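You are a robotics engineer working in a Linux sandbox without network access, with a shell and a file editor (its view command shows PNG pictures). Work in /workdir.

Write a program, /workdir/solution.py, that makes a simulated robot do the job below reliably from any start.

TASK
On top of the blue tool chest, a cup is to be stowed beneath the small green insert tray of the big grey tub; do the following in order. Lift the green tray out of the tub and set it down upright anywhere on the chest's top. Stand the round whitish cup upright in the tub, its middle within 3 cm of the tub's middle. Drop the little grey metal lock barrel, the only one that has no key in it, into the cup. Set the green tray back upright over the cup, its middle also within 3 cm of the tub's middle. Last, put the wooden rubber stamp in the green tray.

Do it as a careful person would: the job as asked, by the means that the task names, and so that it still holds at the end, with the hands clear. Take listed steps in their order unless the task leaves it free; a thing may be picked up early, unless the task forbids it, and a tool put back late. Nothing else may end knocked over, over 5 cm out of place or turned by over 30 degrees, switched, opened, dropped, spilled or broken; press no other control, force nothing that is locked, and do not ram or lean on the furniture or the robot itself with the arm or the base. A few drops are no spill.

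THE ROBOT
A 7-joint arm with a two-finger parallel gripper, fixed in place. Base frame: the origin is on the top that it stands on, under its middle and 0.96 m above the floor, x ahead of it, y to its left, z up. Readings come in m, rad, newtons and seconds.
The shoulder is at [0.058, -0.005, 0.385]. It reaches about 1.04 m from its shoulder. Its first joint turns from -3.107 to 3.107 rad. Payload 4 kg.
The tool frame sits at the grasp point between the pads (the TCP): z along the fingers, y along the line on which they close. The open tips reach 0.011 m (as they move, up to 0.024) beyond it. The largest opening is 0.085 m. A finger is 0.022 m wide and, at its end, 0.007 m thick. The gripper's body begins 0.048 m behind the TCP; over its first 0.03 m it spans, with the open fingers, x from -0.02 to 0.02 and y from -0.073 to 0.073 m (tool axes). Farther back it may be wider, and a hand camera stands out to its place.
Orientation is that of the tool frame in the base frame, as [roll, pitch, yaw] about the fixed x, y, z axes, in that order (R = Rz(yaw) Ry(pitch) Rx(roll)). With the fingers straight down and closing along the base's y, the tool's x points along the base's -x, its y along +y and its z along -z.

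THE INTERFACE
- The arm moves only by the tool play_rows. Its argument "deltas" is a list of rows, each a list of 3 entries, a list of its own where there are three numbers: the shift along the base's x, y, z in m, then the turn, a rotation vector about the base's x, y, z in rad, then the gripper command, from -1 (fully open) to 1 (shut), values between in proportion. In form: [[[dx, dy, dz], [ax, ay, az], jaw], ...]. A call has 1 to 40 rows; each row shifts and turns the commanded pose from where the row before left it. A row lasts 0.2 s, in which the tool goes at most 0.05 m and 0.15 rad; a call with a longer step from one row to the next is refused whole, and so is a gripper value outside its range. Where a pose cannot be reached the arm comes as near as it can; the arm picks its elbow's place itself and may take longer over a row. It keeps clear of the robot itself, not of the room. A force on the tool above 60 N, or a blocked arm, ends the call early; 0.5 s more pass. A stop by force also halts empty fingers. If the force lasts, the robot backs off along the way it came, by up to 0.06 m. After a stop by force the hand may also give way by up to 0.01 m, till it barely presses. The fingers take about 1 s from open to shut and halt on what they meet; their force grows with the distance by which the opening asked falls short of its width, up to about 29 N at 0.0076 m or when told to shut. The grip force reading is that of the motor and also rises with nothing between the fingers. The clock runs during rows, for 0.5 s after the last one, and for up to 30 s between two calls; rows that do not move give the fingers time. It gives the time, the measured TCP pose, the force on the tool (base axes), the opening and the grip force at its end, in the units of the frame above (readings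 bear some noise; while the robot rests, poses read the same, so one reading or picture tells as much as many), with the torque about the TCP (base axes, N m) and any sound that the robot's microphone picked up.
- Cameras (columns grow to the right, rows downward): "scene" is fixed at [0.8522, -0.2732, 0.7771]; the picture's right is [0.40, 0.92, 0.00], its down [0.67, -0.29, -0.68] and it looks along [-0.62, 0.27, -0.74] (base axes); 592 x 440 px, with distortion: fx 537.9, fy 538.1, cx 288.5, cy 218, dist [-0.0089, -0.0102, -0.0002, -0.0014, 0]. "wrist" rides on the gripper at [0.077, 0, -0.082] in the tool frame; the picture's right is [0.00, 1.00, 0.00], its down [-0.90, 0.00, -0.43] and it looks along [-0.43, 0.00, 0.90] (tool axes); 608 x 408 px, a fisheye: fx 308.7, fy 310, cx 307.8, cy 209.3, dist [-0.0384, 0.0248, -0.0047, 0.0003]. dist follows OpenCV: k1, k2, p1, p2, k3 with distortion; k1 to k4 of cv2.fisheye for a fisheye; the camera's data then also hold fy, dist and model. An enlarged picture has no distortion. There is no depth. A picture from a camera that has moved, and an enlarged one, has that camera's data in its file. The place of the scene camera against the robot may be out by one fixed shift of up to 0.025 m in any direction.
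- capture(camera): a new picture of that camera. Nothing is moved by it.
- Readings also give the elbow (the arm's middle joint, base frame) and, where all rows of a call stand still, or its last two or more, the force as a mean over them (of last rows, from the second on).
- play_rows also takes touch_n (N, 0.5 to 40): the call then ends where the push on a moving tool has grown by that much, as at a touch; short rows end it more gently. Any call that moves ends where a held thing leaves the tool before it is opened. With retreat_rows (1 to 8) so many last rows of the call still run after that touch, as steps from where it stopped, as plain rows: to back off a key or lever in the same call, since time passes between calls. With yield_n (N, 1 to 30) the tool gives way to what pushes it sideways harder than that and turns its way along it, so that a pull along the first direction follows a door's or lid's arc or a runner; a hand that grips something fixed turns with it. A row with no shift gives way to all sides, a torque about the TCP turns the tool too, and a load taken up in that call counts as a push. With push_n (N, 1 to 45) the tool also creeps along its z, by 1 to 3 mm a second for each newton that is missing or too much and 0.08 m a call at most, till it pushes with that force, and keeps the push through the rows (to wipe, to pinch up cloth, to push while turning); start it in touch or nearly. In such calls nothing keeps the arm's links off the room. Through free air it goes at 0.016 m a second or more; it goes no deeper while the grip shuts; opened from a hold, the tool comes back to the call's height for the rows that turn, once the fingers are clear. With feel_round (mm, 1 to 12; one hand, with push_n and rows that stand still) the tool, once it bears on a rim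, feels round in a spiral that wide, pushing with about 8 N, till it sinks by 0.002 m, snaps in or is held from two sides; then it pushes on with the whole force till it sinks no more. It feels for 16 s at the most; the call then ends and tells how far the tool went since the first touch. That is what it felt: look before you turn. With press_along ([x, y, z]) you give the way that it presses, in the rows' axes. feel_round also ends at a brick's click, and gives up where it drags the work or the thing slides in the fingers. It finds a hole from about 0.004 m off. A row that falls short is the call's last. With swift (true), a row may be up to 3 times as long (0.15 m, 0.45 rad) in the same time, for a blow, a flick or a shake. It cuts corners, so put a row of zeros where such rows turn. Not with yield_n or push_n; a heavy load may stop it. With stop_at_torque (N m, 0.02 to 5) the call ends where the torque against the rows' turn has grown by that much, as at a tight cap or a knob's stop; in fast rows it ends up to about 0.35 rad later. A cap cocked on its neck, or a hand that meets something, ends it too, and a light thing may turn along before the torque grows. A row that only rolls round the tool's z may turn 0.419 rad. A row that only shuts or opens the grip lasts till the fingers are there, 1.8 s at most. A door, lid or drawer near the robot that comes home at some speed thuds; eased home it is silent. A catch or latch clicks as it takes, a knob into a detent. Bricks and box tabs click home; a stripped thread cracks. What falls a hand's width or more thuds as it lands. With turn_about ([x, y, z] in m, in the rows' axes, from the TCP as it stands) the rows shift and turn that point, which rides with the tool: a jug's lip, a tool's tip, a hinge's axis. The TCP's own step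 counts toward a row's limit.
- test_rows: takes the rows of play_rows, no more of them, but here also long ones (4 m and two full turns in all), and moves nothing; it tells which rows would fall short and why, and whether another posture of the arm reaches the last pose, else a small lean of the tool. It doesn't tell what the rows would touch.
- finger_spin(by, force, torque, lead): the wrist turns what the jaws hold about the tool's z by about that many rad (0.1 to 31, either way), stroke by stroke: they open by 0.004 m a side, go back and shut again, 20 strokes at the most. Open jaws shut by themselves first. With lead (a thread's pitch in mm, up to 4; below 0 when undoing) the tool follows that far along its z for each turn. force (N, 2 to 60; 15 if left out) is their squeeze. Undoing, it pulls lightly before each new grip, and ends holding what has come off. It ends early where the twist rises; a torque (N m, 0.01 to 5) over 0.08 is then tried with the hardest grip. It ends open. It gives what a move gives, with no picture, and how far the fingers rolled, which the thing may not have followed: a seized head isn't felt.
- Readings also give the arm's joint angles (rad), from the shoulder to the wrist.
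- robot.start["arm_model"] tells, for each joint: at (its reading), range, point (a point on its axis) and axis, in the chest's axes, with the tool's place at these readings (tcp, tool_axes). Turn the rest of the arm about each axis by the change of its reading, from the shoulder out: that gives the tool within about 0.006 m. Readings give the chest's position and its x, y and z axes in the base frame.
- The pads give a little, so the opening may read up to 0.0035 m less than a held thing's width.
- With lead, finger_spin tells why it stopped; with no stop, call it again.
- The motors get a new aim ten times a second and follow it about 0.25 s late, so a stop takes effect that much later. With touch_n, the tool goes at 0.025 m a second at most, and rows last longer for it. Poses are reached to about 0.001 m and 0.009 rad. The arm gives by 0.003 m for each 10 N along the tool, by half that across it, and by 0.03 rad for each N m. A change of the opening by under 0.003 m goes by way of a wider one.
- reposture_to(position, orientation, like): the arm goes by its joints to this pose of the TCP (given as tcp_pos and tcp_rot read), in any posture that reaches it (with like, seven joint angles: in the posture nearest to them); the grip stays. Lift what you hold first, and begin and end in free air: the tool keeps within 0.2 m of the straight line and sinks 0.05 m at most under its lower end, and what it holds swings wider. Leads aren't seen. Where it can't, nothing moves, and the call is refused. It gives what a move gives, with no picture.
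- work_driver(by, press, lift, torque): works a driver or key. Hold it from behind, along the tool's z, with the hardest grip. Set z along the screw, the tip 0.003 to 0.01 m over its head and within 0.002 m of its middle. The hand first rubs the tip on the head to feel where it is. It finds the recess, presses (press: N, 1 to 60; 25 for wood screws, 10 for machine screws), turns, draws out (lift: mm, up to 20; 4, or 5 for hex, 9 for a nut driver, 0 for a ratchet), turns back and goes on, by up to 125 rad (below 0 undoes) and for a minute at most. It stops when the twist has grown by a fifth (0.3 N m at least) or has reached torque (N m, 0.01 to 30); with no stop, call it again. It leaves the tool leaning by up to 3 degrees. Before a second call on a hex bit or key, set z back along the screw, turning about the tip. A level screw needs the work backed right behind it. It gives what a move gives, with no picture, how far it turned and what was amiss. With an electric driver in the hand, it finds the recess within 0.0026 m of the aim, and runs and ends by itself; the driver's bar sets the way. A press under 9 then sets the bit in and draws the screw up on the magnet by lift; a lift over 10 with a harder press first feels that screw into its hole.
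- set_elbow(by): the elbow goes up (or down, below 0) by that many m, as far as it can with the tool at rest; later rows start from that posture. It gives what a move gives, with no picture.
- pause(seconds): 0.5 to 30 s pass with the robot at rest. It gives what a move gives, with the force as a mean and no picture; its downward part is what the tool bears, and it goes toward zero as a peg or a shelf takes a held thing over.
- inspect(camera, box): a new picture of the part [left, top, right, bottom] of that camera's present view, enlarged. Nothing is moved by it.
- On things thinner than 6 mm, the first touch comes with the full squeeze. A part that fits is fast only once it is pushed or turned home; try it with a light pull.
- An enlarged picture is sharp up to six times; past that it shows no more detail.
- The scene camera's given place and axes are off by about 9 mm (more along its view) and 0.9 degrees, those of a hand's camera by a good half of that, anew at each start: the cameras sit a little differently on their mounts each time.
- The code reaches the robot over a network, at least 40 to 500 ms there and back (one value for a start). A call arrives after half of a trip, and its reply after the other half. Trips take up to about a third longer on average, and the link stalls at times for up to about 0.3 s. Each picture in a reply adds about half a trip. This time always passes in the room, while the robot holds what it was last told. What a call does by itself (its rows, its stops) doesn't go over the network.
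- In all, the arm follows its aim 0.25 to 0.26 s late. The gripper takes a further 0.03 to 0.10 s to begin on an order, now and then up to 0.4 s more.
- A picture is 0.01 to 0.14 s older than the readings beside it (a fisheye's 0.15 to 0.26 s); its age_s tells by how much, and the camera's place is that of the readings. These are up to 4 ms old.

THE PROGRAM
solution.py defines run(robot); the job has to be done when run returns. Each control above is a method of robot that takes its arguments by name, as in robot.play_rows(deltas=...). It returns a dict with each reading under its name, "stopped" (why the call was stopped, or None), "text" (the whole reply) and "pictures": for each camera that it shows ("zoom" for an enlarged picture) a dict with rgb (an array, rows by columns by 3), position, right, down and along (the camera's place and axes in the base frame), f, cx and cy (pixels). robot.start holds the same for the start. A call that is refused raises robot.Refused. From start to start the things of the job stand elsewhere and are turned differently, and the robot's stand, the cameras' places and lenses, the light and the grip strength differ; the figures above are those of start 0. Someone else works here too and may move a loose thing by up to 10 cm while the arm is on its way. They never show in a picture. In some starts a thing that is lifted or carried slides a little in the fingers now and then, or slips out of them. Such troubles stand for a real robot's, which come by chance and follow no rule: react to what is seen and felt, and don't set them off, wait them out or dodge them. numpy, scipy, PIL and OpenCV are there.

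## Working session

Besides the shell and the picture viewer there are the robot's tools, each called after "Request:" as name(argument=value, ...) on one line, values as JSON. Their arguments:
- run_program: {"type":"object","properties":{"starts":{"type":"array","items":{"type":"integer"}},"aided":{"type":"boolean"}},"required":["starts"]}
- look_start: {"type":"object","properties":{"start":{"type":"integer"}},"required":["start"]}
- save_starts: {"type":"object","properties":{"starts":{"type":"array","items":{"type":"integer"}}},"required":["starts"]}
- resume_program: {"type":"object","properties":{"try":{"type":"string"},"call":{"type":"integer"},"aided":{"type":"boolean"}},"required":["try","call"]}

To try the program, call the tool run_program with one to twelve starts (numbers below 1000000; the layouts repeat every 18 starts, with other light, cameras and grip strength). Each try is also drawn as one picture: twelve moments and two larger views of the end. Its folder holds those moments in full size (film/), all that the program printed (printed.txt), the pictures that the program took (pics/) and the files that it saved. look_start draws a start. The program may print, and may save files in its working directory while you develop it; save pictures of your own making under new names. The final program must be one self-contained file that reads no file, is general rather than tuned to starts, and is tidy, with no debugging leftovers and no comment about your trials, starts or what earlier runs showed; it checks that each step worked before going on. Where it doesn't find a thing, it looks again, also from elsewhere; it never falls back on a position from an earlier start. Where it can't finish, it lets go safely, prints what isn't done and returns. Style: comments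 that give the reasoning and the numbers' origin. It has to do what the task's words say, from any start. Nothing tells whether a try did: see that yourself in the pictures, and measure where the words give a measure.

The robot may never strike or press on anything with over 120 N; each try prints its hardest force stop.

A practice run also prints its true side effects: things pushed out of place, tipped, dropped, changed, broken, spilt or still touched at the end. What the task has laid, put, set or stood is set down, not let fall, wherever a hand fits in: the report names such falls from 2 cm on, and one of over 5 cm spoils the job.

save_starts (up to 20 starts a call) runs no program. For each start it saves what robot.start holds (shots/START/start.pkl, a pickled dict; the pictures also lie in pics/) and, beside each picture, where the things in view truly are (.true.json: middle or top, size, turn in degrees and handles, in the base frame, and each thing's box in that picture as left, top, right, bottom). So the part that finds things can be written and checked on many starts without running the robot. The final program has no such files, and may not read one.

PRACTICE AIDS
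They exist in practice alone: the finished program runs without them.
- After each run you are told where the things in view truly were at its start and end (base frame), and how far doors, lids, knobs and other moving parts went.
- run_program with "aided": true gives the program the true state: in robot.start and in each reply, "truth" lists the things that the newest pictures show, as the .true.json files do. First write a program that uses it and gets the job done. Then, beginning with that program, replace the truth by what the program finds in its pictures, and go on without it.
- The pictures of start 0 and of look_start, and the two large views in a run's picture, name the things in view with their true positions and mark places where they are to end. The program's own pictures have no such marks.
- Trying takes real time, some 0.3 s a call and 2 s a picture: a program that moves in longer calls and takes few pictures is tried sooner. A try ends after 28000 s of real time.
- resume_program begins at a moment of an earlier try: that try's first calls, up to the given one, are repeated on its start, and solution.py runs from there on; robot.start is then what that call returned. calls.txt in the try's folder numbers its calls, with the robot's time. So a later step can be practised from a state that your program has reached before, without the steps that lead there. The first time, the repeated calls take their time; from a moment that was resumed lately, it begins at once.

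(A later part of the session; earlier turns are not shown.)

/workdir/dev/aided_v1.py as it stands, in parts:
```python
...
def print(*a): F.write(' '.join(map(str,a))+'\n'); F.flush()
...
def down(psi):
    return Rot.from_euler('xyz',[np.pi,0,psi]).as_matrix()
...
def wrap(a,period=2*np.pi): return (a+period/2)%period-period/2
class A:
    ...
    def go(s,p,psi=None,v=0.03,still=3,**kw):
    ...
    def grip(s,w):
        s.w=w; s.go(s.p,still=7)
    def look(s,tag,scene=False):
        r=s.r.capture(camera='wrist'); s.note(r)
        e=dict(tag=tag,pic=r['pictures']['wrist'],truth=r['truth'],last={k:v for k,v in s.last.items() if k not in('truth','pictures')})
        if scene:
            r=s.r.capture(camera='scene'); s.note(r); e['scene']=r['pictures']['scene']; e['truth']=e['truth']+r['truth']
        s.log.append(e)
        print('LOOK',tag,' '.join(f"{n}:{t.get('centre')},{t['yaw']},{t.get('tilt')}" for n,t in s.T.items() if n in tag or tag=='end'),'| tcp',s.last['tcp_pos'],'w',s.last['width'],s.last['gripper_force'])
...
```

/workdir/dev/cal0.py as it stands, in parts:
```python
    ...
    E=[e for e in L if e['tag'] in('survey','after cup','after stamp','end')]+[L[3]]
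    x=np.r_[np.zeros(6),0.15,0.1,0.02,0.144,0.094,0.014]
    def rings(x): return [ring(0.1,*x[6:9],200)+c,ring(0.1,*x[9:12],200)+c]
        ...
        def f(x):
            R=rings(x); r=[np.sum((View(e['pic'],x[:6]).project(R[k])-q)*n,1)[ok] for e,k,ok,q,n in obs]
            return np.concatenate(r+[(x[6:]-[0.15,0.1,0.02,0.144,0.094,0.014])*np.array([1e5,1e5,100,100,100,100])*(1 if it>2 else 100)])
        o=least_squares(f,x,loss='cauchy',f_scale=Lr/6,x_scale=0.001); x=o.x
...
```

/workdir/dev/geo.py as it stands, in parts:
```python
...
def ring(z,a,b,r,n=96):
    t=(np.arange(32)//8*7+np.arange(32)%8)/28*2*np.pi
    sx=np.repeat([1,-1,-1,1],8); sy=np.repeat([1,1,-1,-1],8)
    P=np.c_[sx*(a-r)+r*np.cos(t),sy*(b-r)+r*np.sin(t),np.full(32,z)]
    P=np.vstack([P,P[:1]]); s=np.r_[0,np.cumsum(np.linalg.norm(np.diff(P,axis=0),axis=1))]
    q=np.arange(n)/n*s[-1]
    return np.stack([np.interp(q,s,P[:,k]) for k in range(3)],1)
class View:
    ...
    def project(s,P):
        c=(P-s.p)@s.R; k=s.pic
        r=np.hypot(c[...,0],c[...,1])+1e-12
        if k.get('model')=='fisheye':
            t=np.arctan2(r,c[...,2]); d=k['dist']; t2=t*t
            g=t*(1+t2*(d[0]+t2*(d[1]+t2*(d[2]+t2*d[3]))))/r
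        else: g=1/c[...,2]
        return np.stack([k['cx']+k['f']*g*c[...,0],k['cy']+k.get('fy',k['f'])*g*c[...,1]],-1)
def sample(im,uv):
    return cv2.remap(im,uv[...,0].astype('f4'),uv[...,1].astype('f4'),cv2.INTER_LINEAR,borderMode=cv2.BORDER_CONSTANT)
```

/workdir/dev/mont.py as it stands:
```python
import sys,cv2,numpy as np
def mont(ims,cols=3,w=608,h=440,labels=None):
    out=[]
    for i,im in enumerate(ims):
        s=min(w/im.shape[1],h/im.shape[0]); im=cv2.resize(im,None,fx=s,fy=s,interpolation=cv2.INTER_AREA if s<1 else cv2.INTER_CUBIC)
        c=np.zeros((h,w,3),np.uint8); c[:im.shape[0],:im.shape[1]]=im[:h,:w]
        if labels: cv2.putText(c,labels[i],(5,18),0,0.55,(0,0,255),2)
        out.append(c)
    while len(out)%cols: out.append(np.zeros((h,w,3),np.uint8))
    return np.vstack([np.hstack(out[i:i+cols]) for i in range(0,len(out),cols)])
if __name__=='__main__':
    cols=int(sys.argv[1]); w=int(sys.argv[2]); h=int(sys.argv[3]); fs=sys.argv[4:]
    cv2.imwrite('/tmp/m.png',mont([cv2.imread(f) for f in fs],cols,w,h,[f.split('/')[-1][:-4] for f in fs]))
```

```bash
cd /workdir; sed -i 's/\*np.array(\[1e5,1e5,100,100,100,100\])\*(1 if it>2 else 100)/*np.array([100,100,100,100,100,100])*(1 if it>2 else 3)/; s/x=np.r_\[np.zeros(6),0.15,0.1,0.02,0.144,0.094,0.014\]/x=np.r_[np.zeros(6),0.154,0.104,0.024,0.146,0.096,0.018]/; s/x\[6:\]-\[0.15,0.1,0.02,0.144,0.094,0.014\]/x[6:]-[0.154,0.104,0.024,0.146,0.096,0.018]/' dev/cal0.py; python3 dev/cal0.py; python3 - <<'EOF'
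import pickle,numpy as np
m=np.array(list(pickle.load(open('/workdir/dev/mounts.pkl','rb')).values()))
print(m.mean(0)*1000,m.std(0)*1000)
EOF
cat > solution.py <<'EOF'
exec(open('/workdir/dev/aided_v1.py').read().split('def job')[0]) if False else None
EOF
python3 - <<'EOF'
s=open('/workdir/dev/aided_v1.py').read().split('def job')[0]
s+='''
def job(a):
    def zoom(tag,P,half):
        r=a.r.capture(camera='wrist'); k=r['pictures']['wrist']
        c=(np.array(P)-k['position'])@np.c_[k['right'],k['down'],k['along']]; rr=np.hypot(c[0],c[1]); t=np.arctan2(rr,c[2])
        u,v=k['cx']+k['f']*t*c[0]/rr,k['cy']+k['f']*t*c[1]/rr
        z=a.r.inspect(camera='wrist',box=[int(max(0,u-half)),int(max(0,v-half)),int(min(608,u+half)),int(min(408,v+half))])
        a.log.append(dict(tag=tag,pic=z['pictures']['zoom'],wide=k,truth=r['truth']))
    def side(tag,P,half):
        k=a.r.start['pictures']['scene']
        c=(np.array(P)-k['position'])@np.c_[k['right'],k['down'],k['along']]
        u,v=k['cx']+k['f']*c[0]/c[2],k['cy']+k['f']*c[1]/c[2]
        z=a.r.inspect(camera='scene',box=[int(u-half),int(v-half),int(u+half),int(v+half)])
        a.log.append(dict(tag=tag,pic=z['pictures']['zoom'],truth=z['truth']))
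    a.go([0.38,-0.05,0.32],a.psi/2); a.look('survey')
    a.go([0.38,-0.05,0.32],0); a.look('survey')
    a.go([0.30,0.0,0.25],0); a.look('stand')
    a.go([0.28,-0.15,0.25],-0.6); a.look('stand')
    a.go([0.28,-0.15,0.2],-1.2); a.look('stand')
    a.go([0.30,0.15,0.25],0.8); a.look('stand')
    a.go([0.38,-0.05,0.32],-np.pi/2); a.look('survey',True)
    k=a.r.start['pictures']['scene']; down_=k['down']; 
    def show(tag,half):
        # hold the thing so that the scene camera sees it from the side
        p=k['position']+0.4*k['along']; a.go([0.45,-0.15,0.35],-np.pi/2); R0=down(a.psi)
        z=down_/np.linalg.norm(down_)
        for x in (-k['along'],-k['right']):
            x=x-z*(x@z); x/=np.linalg.norm(x); R=np.c_[x,np.cross(z,x),z]
            w=Rot.from_matrix(R@R0.T).as_rotvec(); d=p-a.p
            a.r.play_rows(deltas=[[list(d/20),list(w/20),1]]*20+[[[0,0,0],[0,0,0],1]]*4)
            side(tag,p+0.02*z,half)
            a.r.play_rows(deltas=[[list(-d/20),list(-w/20),1]]*20+[[[0,0,0],[0,0,0],1]]*4)
    for name,off,psi,z,w,half in (('stamp',[0,0,0],None,0.08,0.06,80),('cup',[0.039,0,0],-np.pi/2,0.065,0.03,130),('tray',[0.066,0,0],-np.pi/2,0.04,0.03,190)):
        c=a.c(name)+off
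        if psi is None: psi=wrap(np.radians(a.T['stamp']['yaw'])+0.6,np.pi)-0.6
        a.w=w; a.go([c[0],c[1],0.2],psi); a.go([c[0],c[1],z],v=0.02); a.grip(0); a.go([c[0],c[1],0.25])
        show(name,half)
        a.go([c[0],c[1],0.25],psi); a.go([c[0],c[1],z+0.01]); a.grip(w); a.go([c[0],c[1],0.25])
'''
open('/workdir/solution.py','w').write(s)
EOF
```

```text
runs/006_start1 [ 2.3 -0.2  4.6] [-0.44  0.47 -0.03] [154.7 104.1  25.1 146.5  96.2  17.5] 0.25 1292
runs/006_start10 [-2.4  1.2 16.6] [-0.37 -0.19 -0.72] [154.4 103.8  24.9 147.   96.1  18.2] 0.27 1413
runs/006_start11 [ 1.3  7.2 -5.2] [0.06 0.26 0.12] [155.5 104.4  25.  148.   96.6  18.3] 0.28 1366
runs/006_start12 [0.3 3.8 6.3] [ 0.48  0.75 -0.86] [156.1 104.8  25.1 148.3  96.6  17.9] 0.3 1295
runs/006_start13 [-1.3 -5.4 -3.8] [-0.04  0.11  0.36] [155.  104.4  24.8 147.   96.5  17.8] 0.27 1318
runs/006_start14 [ 3.7 -1.7 13.5] [-0.19 -0.19 -0.05] [154.7 104.2  24.7 146.9  96.4  17.6] 0.26 1424
runs/006_start2 [ 0.7  0.6 -8.8] [0.43 0.15 0.17] [156.5 104.8  24.5 148.7  96.9  16.4] 0.28 1467
runs/006_start4 [ 3.7 -5.9 -4. ] [-0.43 -0.35  0.36] [153.5 103.1  26.3 144.6  95.3  17.3] 0.49 1449
runs/006_start6 [0.4 2.5 1.7] [-0.46 -0.1  -0.46] [154.2 103.6  24.8 146.5  96.   18. ] 0.27 1365
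runs/006_start7 [-1.1 -1.   1.7] [-0.37  0.32 -0.37] [153.6 103.6  25.  145.8  95.7  17.8] 0.28 1386
runs/006_start8 [ 1.9 -1.5  6.3] [-0.46 -0.1   0.1 ] [154.5 104.1  25.5 146.3  96.3  18.2] 0.25 1349
runs/006_start9 [-2.2 -3.8 -1.5] [0.12 0.17 0.56] [152.3 103.5  24.3 144.9  95.9  17.7] 0.28 1481
[ 0.61035651 -0.34447232  2.2869294  -2.43641606  1.88563734 -1.16425895] [1.99487928 3.62357812 7.29179217 5.76776922 5.27324886 7.4522681 ]
```

Request:
run_program(starts=[5], aided=true)

```text
start 5: the program ran to its end; ended at 165 s after 60 calls; force stops 0; side effects: none; picture: runs/007_start5/film.png
truly, at the start (base frame, m): parts tray middle [0.395, 0.06, 0.022], turned 180.0 degrees; tool chest top top [0.23, -0.04, 0.0], turned 180.0 degrees; spare pot middle [0.52, -0.118, 0.03], turned -10.0 degrees; key tote top [0.395, 0.06, 0.004], turned -90.0 degrees; torn-seal barrel middle [0.267, -0.221, 0.006], turned 177.0 degrees; rubber stamp middle [0.522, -0.198, 0.039], turned 8.0 degrees; key tote middle [0.395, 0.06, 0.05], turned -90.0 degrees; top tool chest drawer middle [0.23, 0.059, -0.088], slid to 0.0 (shut 0.0, open 0.375)
truly, at the end (base frame, m): parts tray middle [0.393, 0.06, 0.022], turned 180.0 degrees; tool chest top top [0.23, -0.04, 0.0], turned 180.0 degrees; spare pot middle [0.52, -0.119, 0.03], turned -12.0 degrees; key tote top [0.395, 0.06, 0.004], turned -90.0 degrees; torn-seal barrel middle [0.267, -0.221, 0.006], turned 177.0 degrees; rubber stamp middle [0.522, -0.197, 0.039], turned 8.0 degrees; key tote middle [0.395, 0.06, 0.05], turned -90.0 degrees; top tool chest drawer middle [0.23, 0.059, -0.088], slid to 0.0 (shut 0.0, open 0.375)
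truly, parts that move: top tool chest drawer slides from 0 (shut) to 375 (open) mm: 0 at the start, 0 to 0 on the way, 0 at the end; grease pump slides from 0 (shut) to 22 (open) mm: -0 at the start, -0 to -0 on the way, -0 at the end
```

```bash
cd /workdir; python3 - <<'EOF'
import pickle,sys,cv2,numpy as np
sys.path.insert(0,'dev')
from mont import mont
from geo import *
L=pickle.load(open('runs/007_start5/log.pkl','rb'))
ims=[];lab=[]
for e in L:
    if e['tag'] in('stamp','cup','tray'):
        k=e['pic']; im=k['rgb'][:,:,::-1].copy()
        t=[t for t in e['truth'] if e['tag'].replace('cup','pot') in t['name']][0]
        d=(np.array(t['centre'])-k['position'])@k['along']; s=k['f']/d
        u,v=View(k).project(np.array(t['centre']))
        W={'stamp':0.1,'cup':0.12,'tray':0.2}[e['tag']]; g=W/600
        X,Y=np.meshgrid(u+(np.arange(600)-300)*g*s,v+(np.arange(500)-250)*g*s)
        im=sample(im,np.stack([X,Y],-1))
        for i in np.arange(-0.1,0.1,0.01):
            x=int(round(300+i/g)); y=int(round(250+i/g))
            cv2.line(im,(x,0),(x,500),(0,255,255),1); cv2.line(im,(0,y),(600,y),(0,255,255),1)
        ims.append(im); lab.append(e['tag']+' d=%.2f'%d)
cv2.imwrite('/tmp/m.png',mont(ims,3,600,500,lab))
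EOF
```

```text
(no output)
```

View /tmp/m.png

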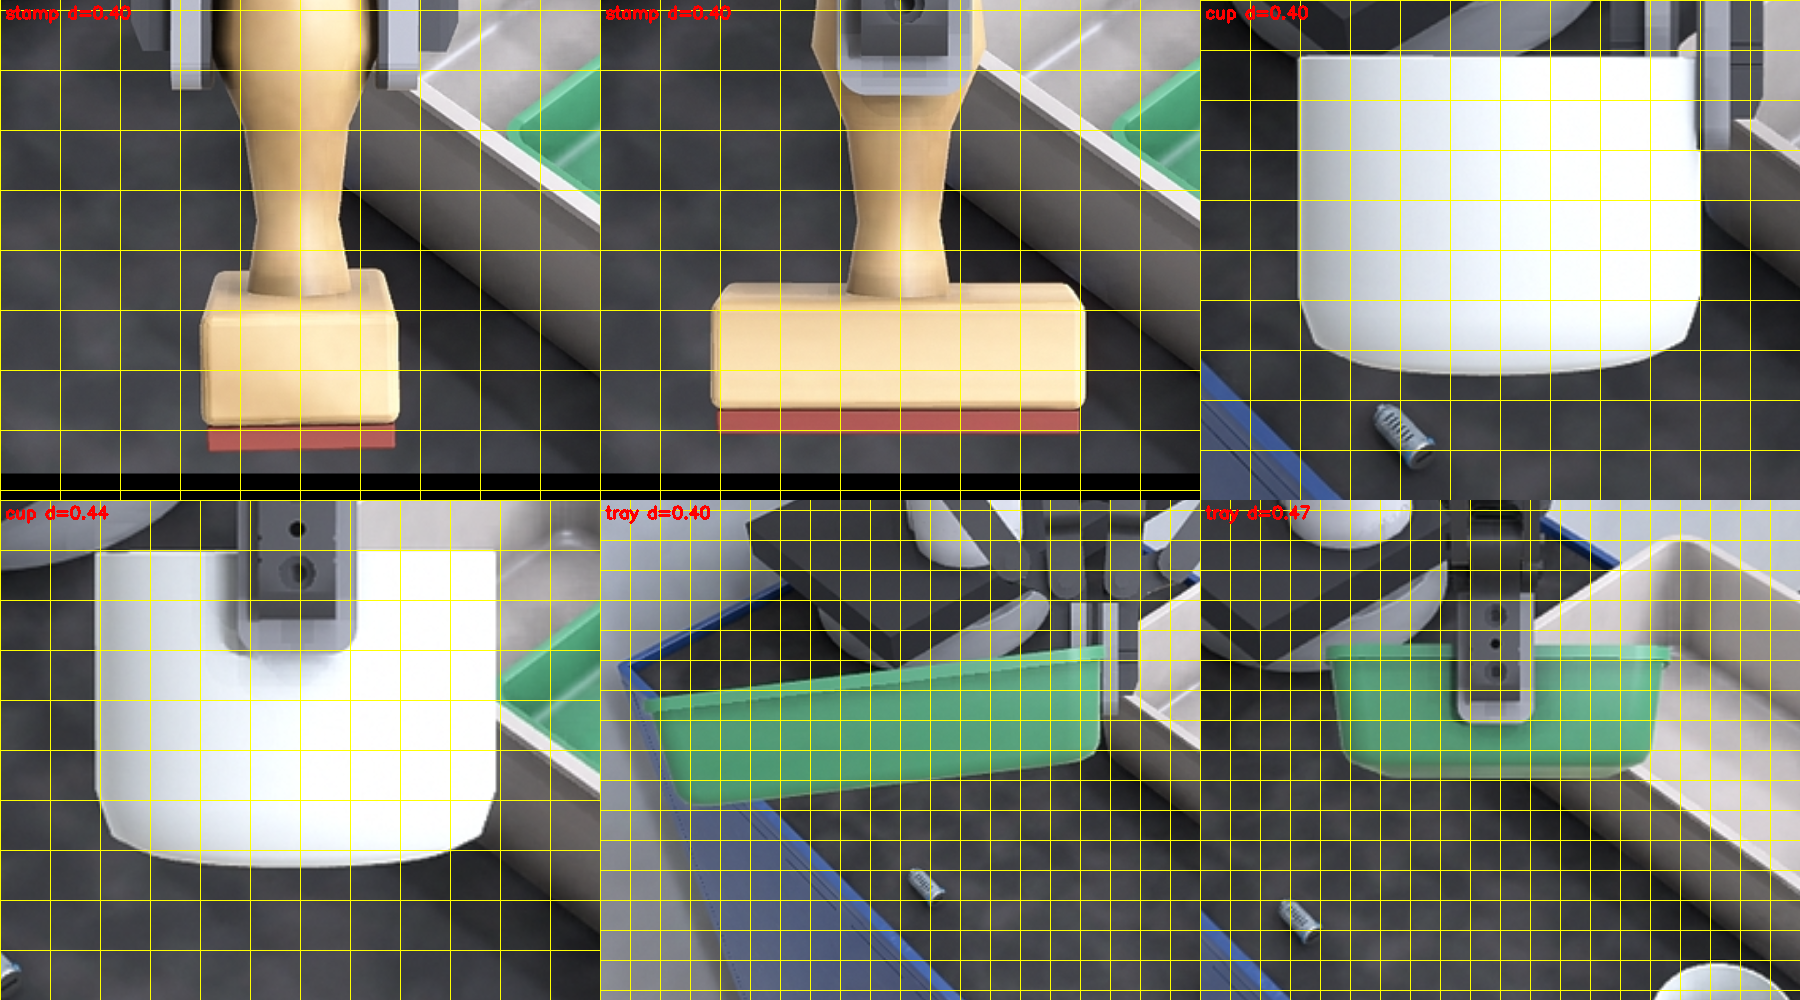

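```bash
cd /workdir; python3 - <<'EOF'
import pickle,sys,cv2,numpy as np
sys.path.insert(0,'dev')
from mont import mont
from geo import *
L=pickle.load(open('runs/007_start5/log.pkl','rb'))
E=[e for e in L if e['tag']=='stand']
ims=[]
def top(v,z):
    X,Y=np.meshgrid(np.arange(-0.15,0.35,0.001),np.arange(0.28,-0.32,-0.001))
    im=sample(v.rgb[:,:,::-1].copy(),v.project(np.stack([X,Y,np.full_like(X,z)],-1)))
    im=(255*(im/255.)**0.6).astype('u1')
    for i in range(0,500,50): cv2.line(im,(i,0),(i,600),(0,0,255) if i==150 else (0,160,160),1)
    for i in range(30,600,50): cv2.line(im,(0,i),(500,i),(0,0,255) if i==280 else (0,160,160),1)
    return im
for z in (0.1,0.0):
  for e in (E[0],E[2],E[3]): ims.append(top(View(e['pic']),z))
cv2.imwrite('/tmp/m.png',mont(ims,3,500,600))
EOF
```

```text
(no output)
```

View /tmp/m.png

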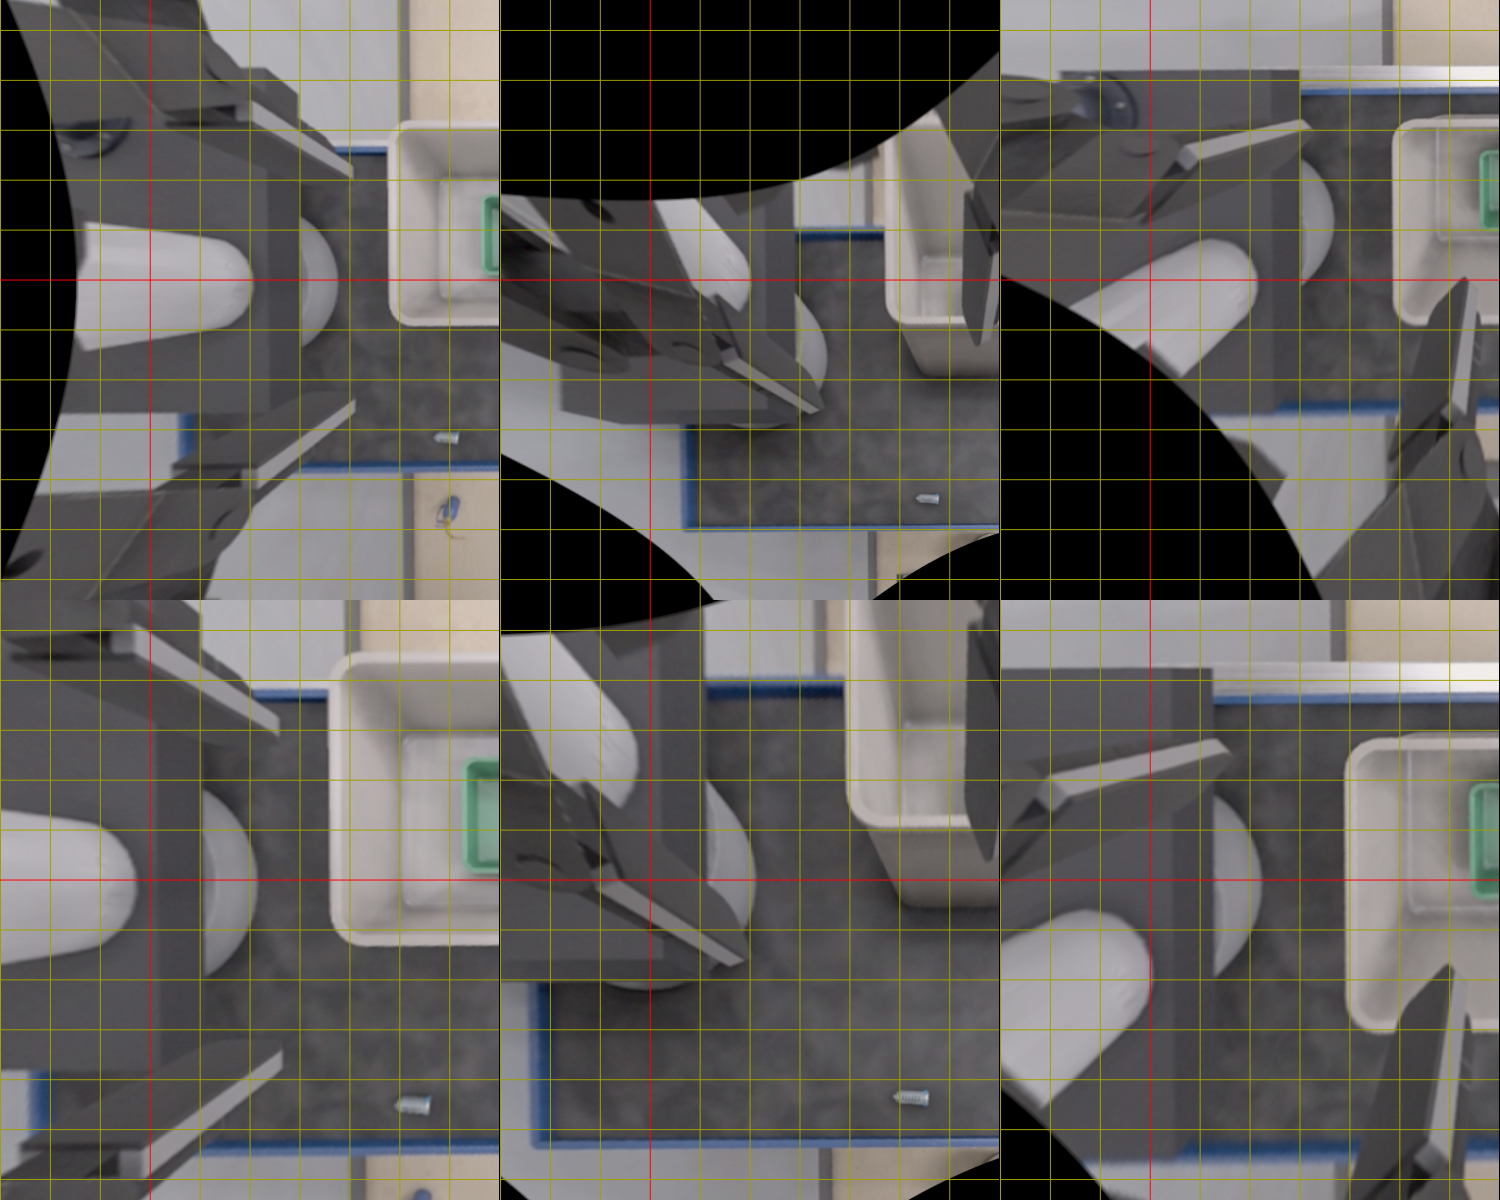

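```bash
cd /workdir; cat > dev/col.py <<'EOF'
import sys,pickle,glob; sys.path.insert(0,'dev')
from geo import *
from mont import mont
M=pickle.load(open('dev/mounts.pkl','rb'))
ims=[];lab=[]
for d in ['runs/006_start2','runs/006_start1','runs/006_start9','runs/006_start12']:
    L=pickle.load(open(d+'/log.pkl','rb'))
    t=[t for t in L[0]['truth'] if t['name']=='key tote'][0]; c=np.array(t.get('centre',t.get('top'))); c[2]=0
    v=View(L[1]['pic'],M[d]); P=np.vstack([ring(z,0.142,0.092,0.015)+c for z in(0.07,0.08,0.09)])
    ref=np.median(sample(v.rgb,v.project(P)[None])[0],0); print(d,ref)
    for e in (L[1],[e for e in L if e['tag']=='after barrel'][0]):
        im=cv2.GaussianBlur(e['pic']['rgb'].astype('f4'),(0,0),0.8); l=np.log((im+4)/(ref+4))
        w=l[...,0]-l[...,2]
        ims+= [e['pic']['rgb'][:,:,::-1].copy(), cv2.applyColorMap(np.clip(128+w*400,0,255).astype('u1'),cv2.COLORMAP_JET)]
cv2.imwrite('/tmp/m.png',mont(ims,4,456,306))
for d in sorted(M):
    L=pickle.load(open(d+'/log.pkl','rb')); T={t['name']:t for t in L[1]['truth']}
    t=T['key tote']; c=np.array(t.get('centre',t.get('top'))); c[2]=0
    v=View(L[1]['pic'],M[d]); S=lambda P: sample(v.rgb,v.project(P)[None])[0].astype(float)
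    ref=np.median(S(np.vstack([ring(z,0.142,0.092,0.015)+c for z in(0.07,0.08,0.09)])),0)
    def st(P):
        l=np.log((S(P)+4)/(ref+4)); f=np.c_[l.mean(1),l[:,0]-l[:,2],l[:,1]-(l[:,0]+l[:,2])/2]
        return ' '.join('%5.2f'%x for x in np.median(f,0))
    print(d[9:].ljust(8),ref.astype(int),'cup',st(ring(0,.03,.03,.03)+T['spare pot']['centre']),'| tray',st(ring(0,.04,.03,.03)+T['parts tray']['centre']),'| stamp',st(ring(0.03,.008,.008,.008)+T['rubber stamp']['centre']),'| mat',st(ring(0,.04,.04,.04)+c+[-0.05,-0.2,0]),'| floor',st(ring(0,.02,.02,.02)+c+[0,-0.38,0]))
EOF
python3 dev/col.py
```

```text
runs/006_start2 [102.  95.  88.]
runs/006_start1 [79. 81. 80.]
runs/006_start9 [99. 98. 96.]
runs/006_start12 [93. 88. 87.]
start1   [79 81 80] cup  0.16 -0.13  0.01 | tray  0.06 -0.28  0.31 | stamp  0.40  0.44  0.07 | mat -0.70 -0.11 -0.01 | floor  0.34  0.17  0.03
start10  [120 110 100] cup -0.15 -0.13  0.00 | tray  0.01 -0.27  0.27 | stamp  0.24  0.40  0.06 | mat -0.83 -0.09 -0.02 | floor  0.24  0.15  0.03
start11  [105 100  94] cup  0.39 -0.12  0.00 | tray  0.01 -0.29  0.33 | stamp  0.35  0.43  0.08 | mat -0.66 -0.11 -0.02 | floor  0.16  0.18  0.03
start12  [93 88 87] cup  0.17 -0.13  0.01 | tray  0.13 -0.28  0.30 | stamp  0.34  0.41  0.07 | mat -0.69 -0.11 -0.01 | floor  0.29  0.17  0.03
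start13  [100  92  82] cup  0.26 -0.13 -0.00 | tray  0.08 -0.28  0.30 | stamp  0.34  0.41  0.07 | mat -0.73 -0.09 -0.02 | floor  0.25  0.17  0.02
start14  [114 110  99] cup -0.03 -0.13 -0.01 | tray  0.08 -0.27  0.26 | stamp  0.39  0.36  0.04 | mat -0.81 -0.10 -0.02 | floor  0.30  0.15  0.02
start2   [102  95  88] cup  0.28 -0.13  0.01 | tray  0.09 -0.29  0.32 | stamp  0.31  0.43  0.08 | mat -0.64 -0.10 -0.01 | floor  0.35  0.14  0.04
start4   [99 95 89] cup  0.05 -0.14 -0.01 | tray  0.08 -0.29  0.29 | stamp  0.40  0.40  0.05 | mat -0.68 -0.11 -0.03 | floor  0.32  0.16  0.01
start6   [76 73 73] cup  0.41 -0.13 -0.00 | tray  0.05 -0.29  0.32 | stamp  0.36  0.44  0.06 | mat -0.64 -0.11 -0.02 | floor  0.20  0.18  0.02
start7   [90 83 76] cup  0.10 -0.14 -0.01 | tray  0.05 -0.29  0.28 | stamp  0.34  0.42  0.06 | mat -0.73 -0.10 -0.03 | floor  0.28  0.17  0.01
start8   [95 85 75] cup -0.08 -0.13 -0.00 | tray  0.05 -0.28  0.26 | stamp  0.42  0.37  0.06 | mat -0.83 -0.10 -0.03 | floor  0.27  0.16  0.02
start9   [99 98 96] cup  0.01 -0.12  0.00 | tray  0.04 -0.28  0.30 | stamp  0.34  0.41  0.06 | mat -0.71 -0.10 -0.01 | floor  0.29  0.16  0.03
```

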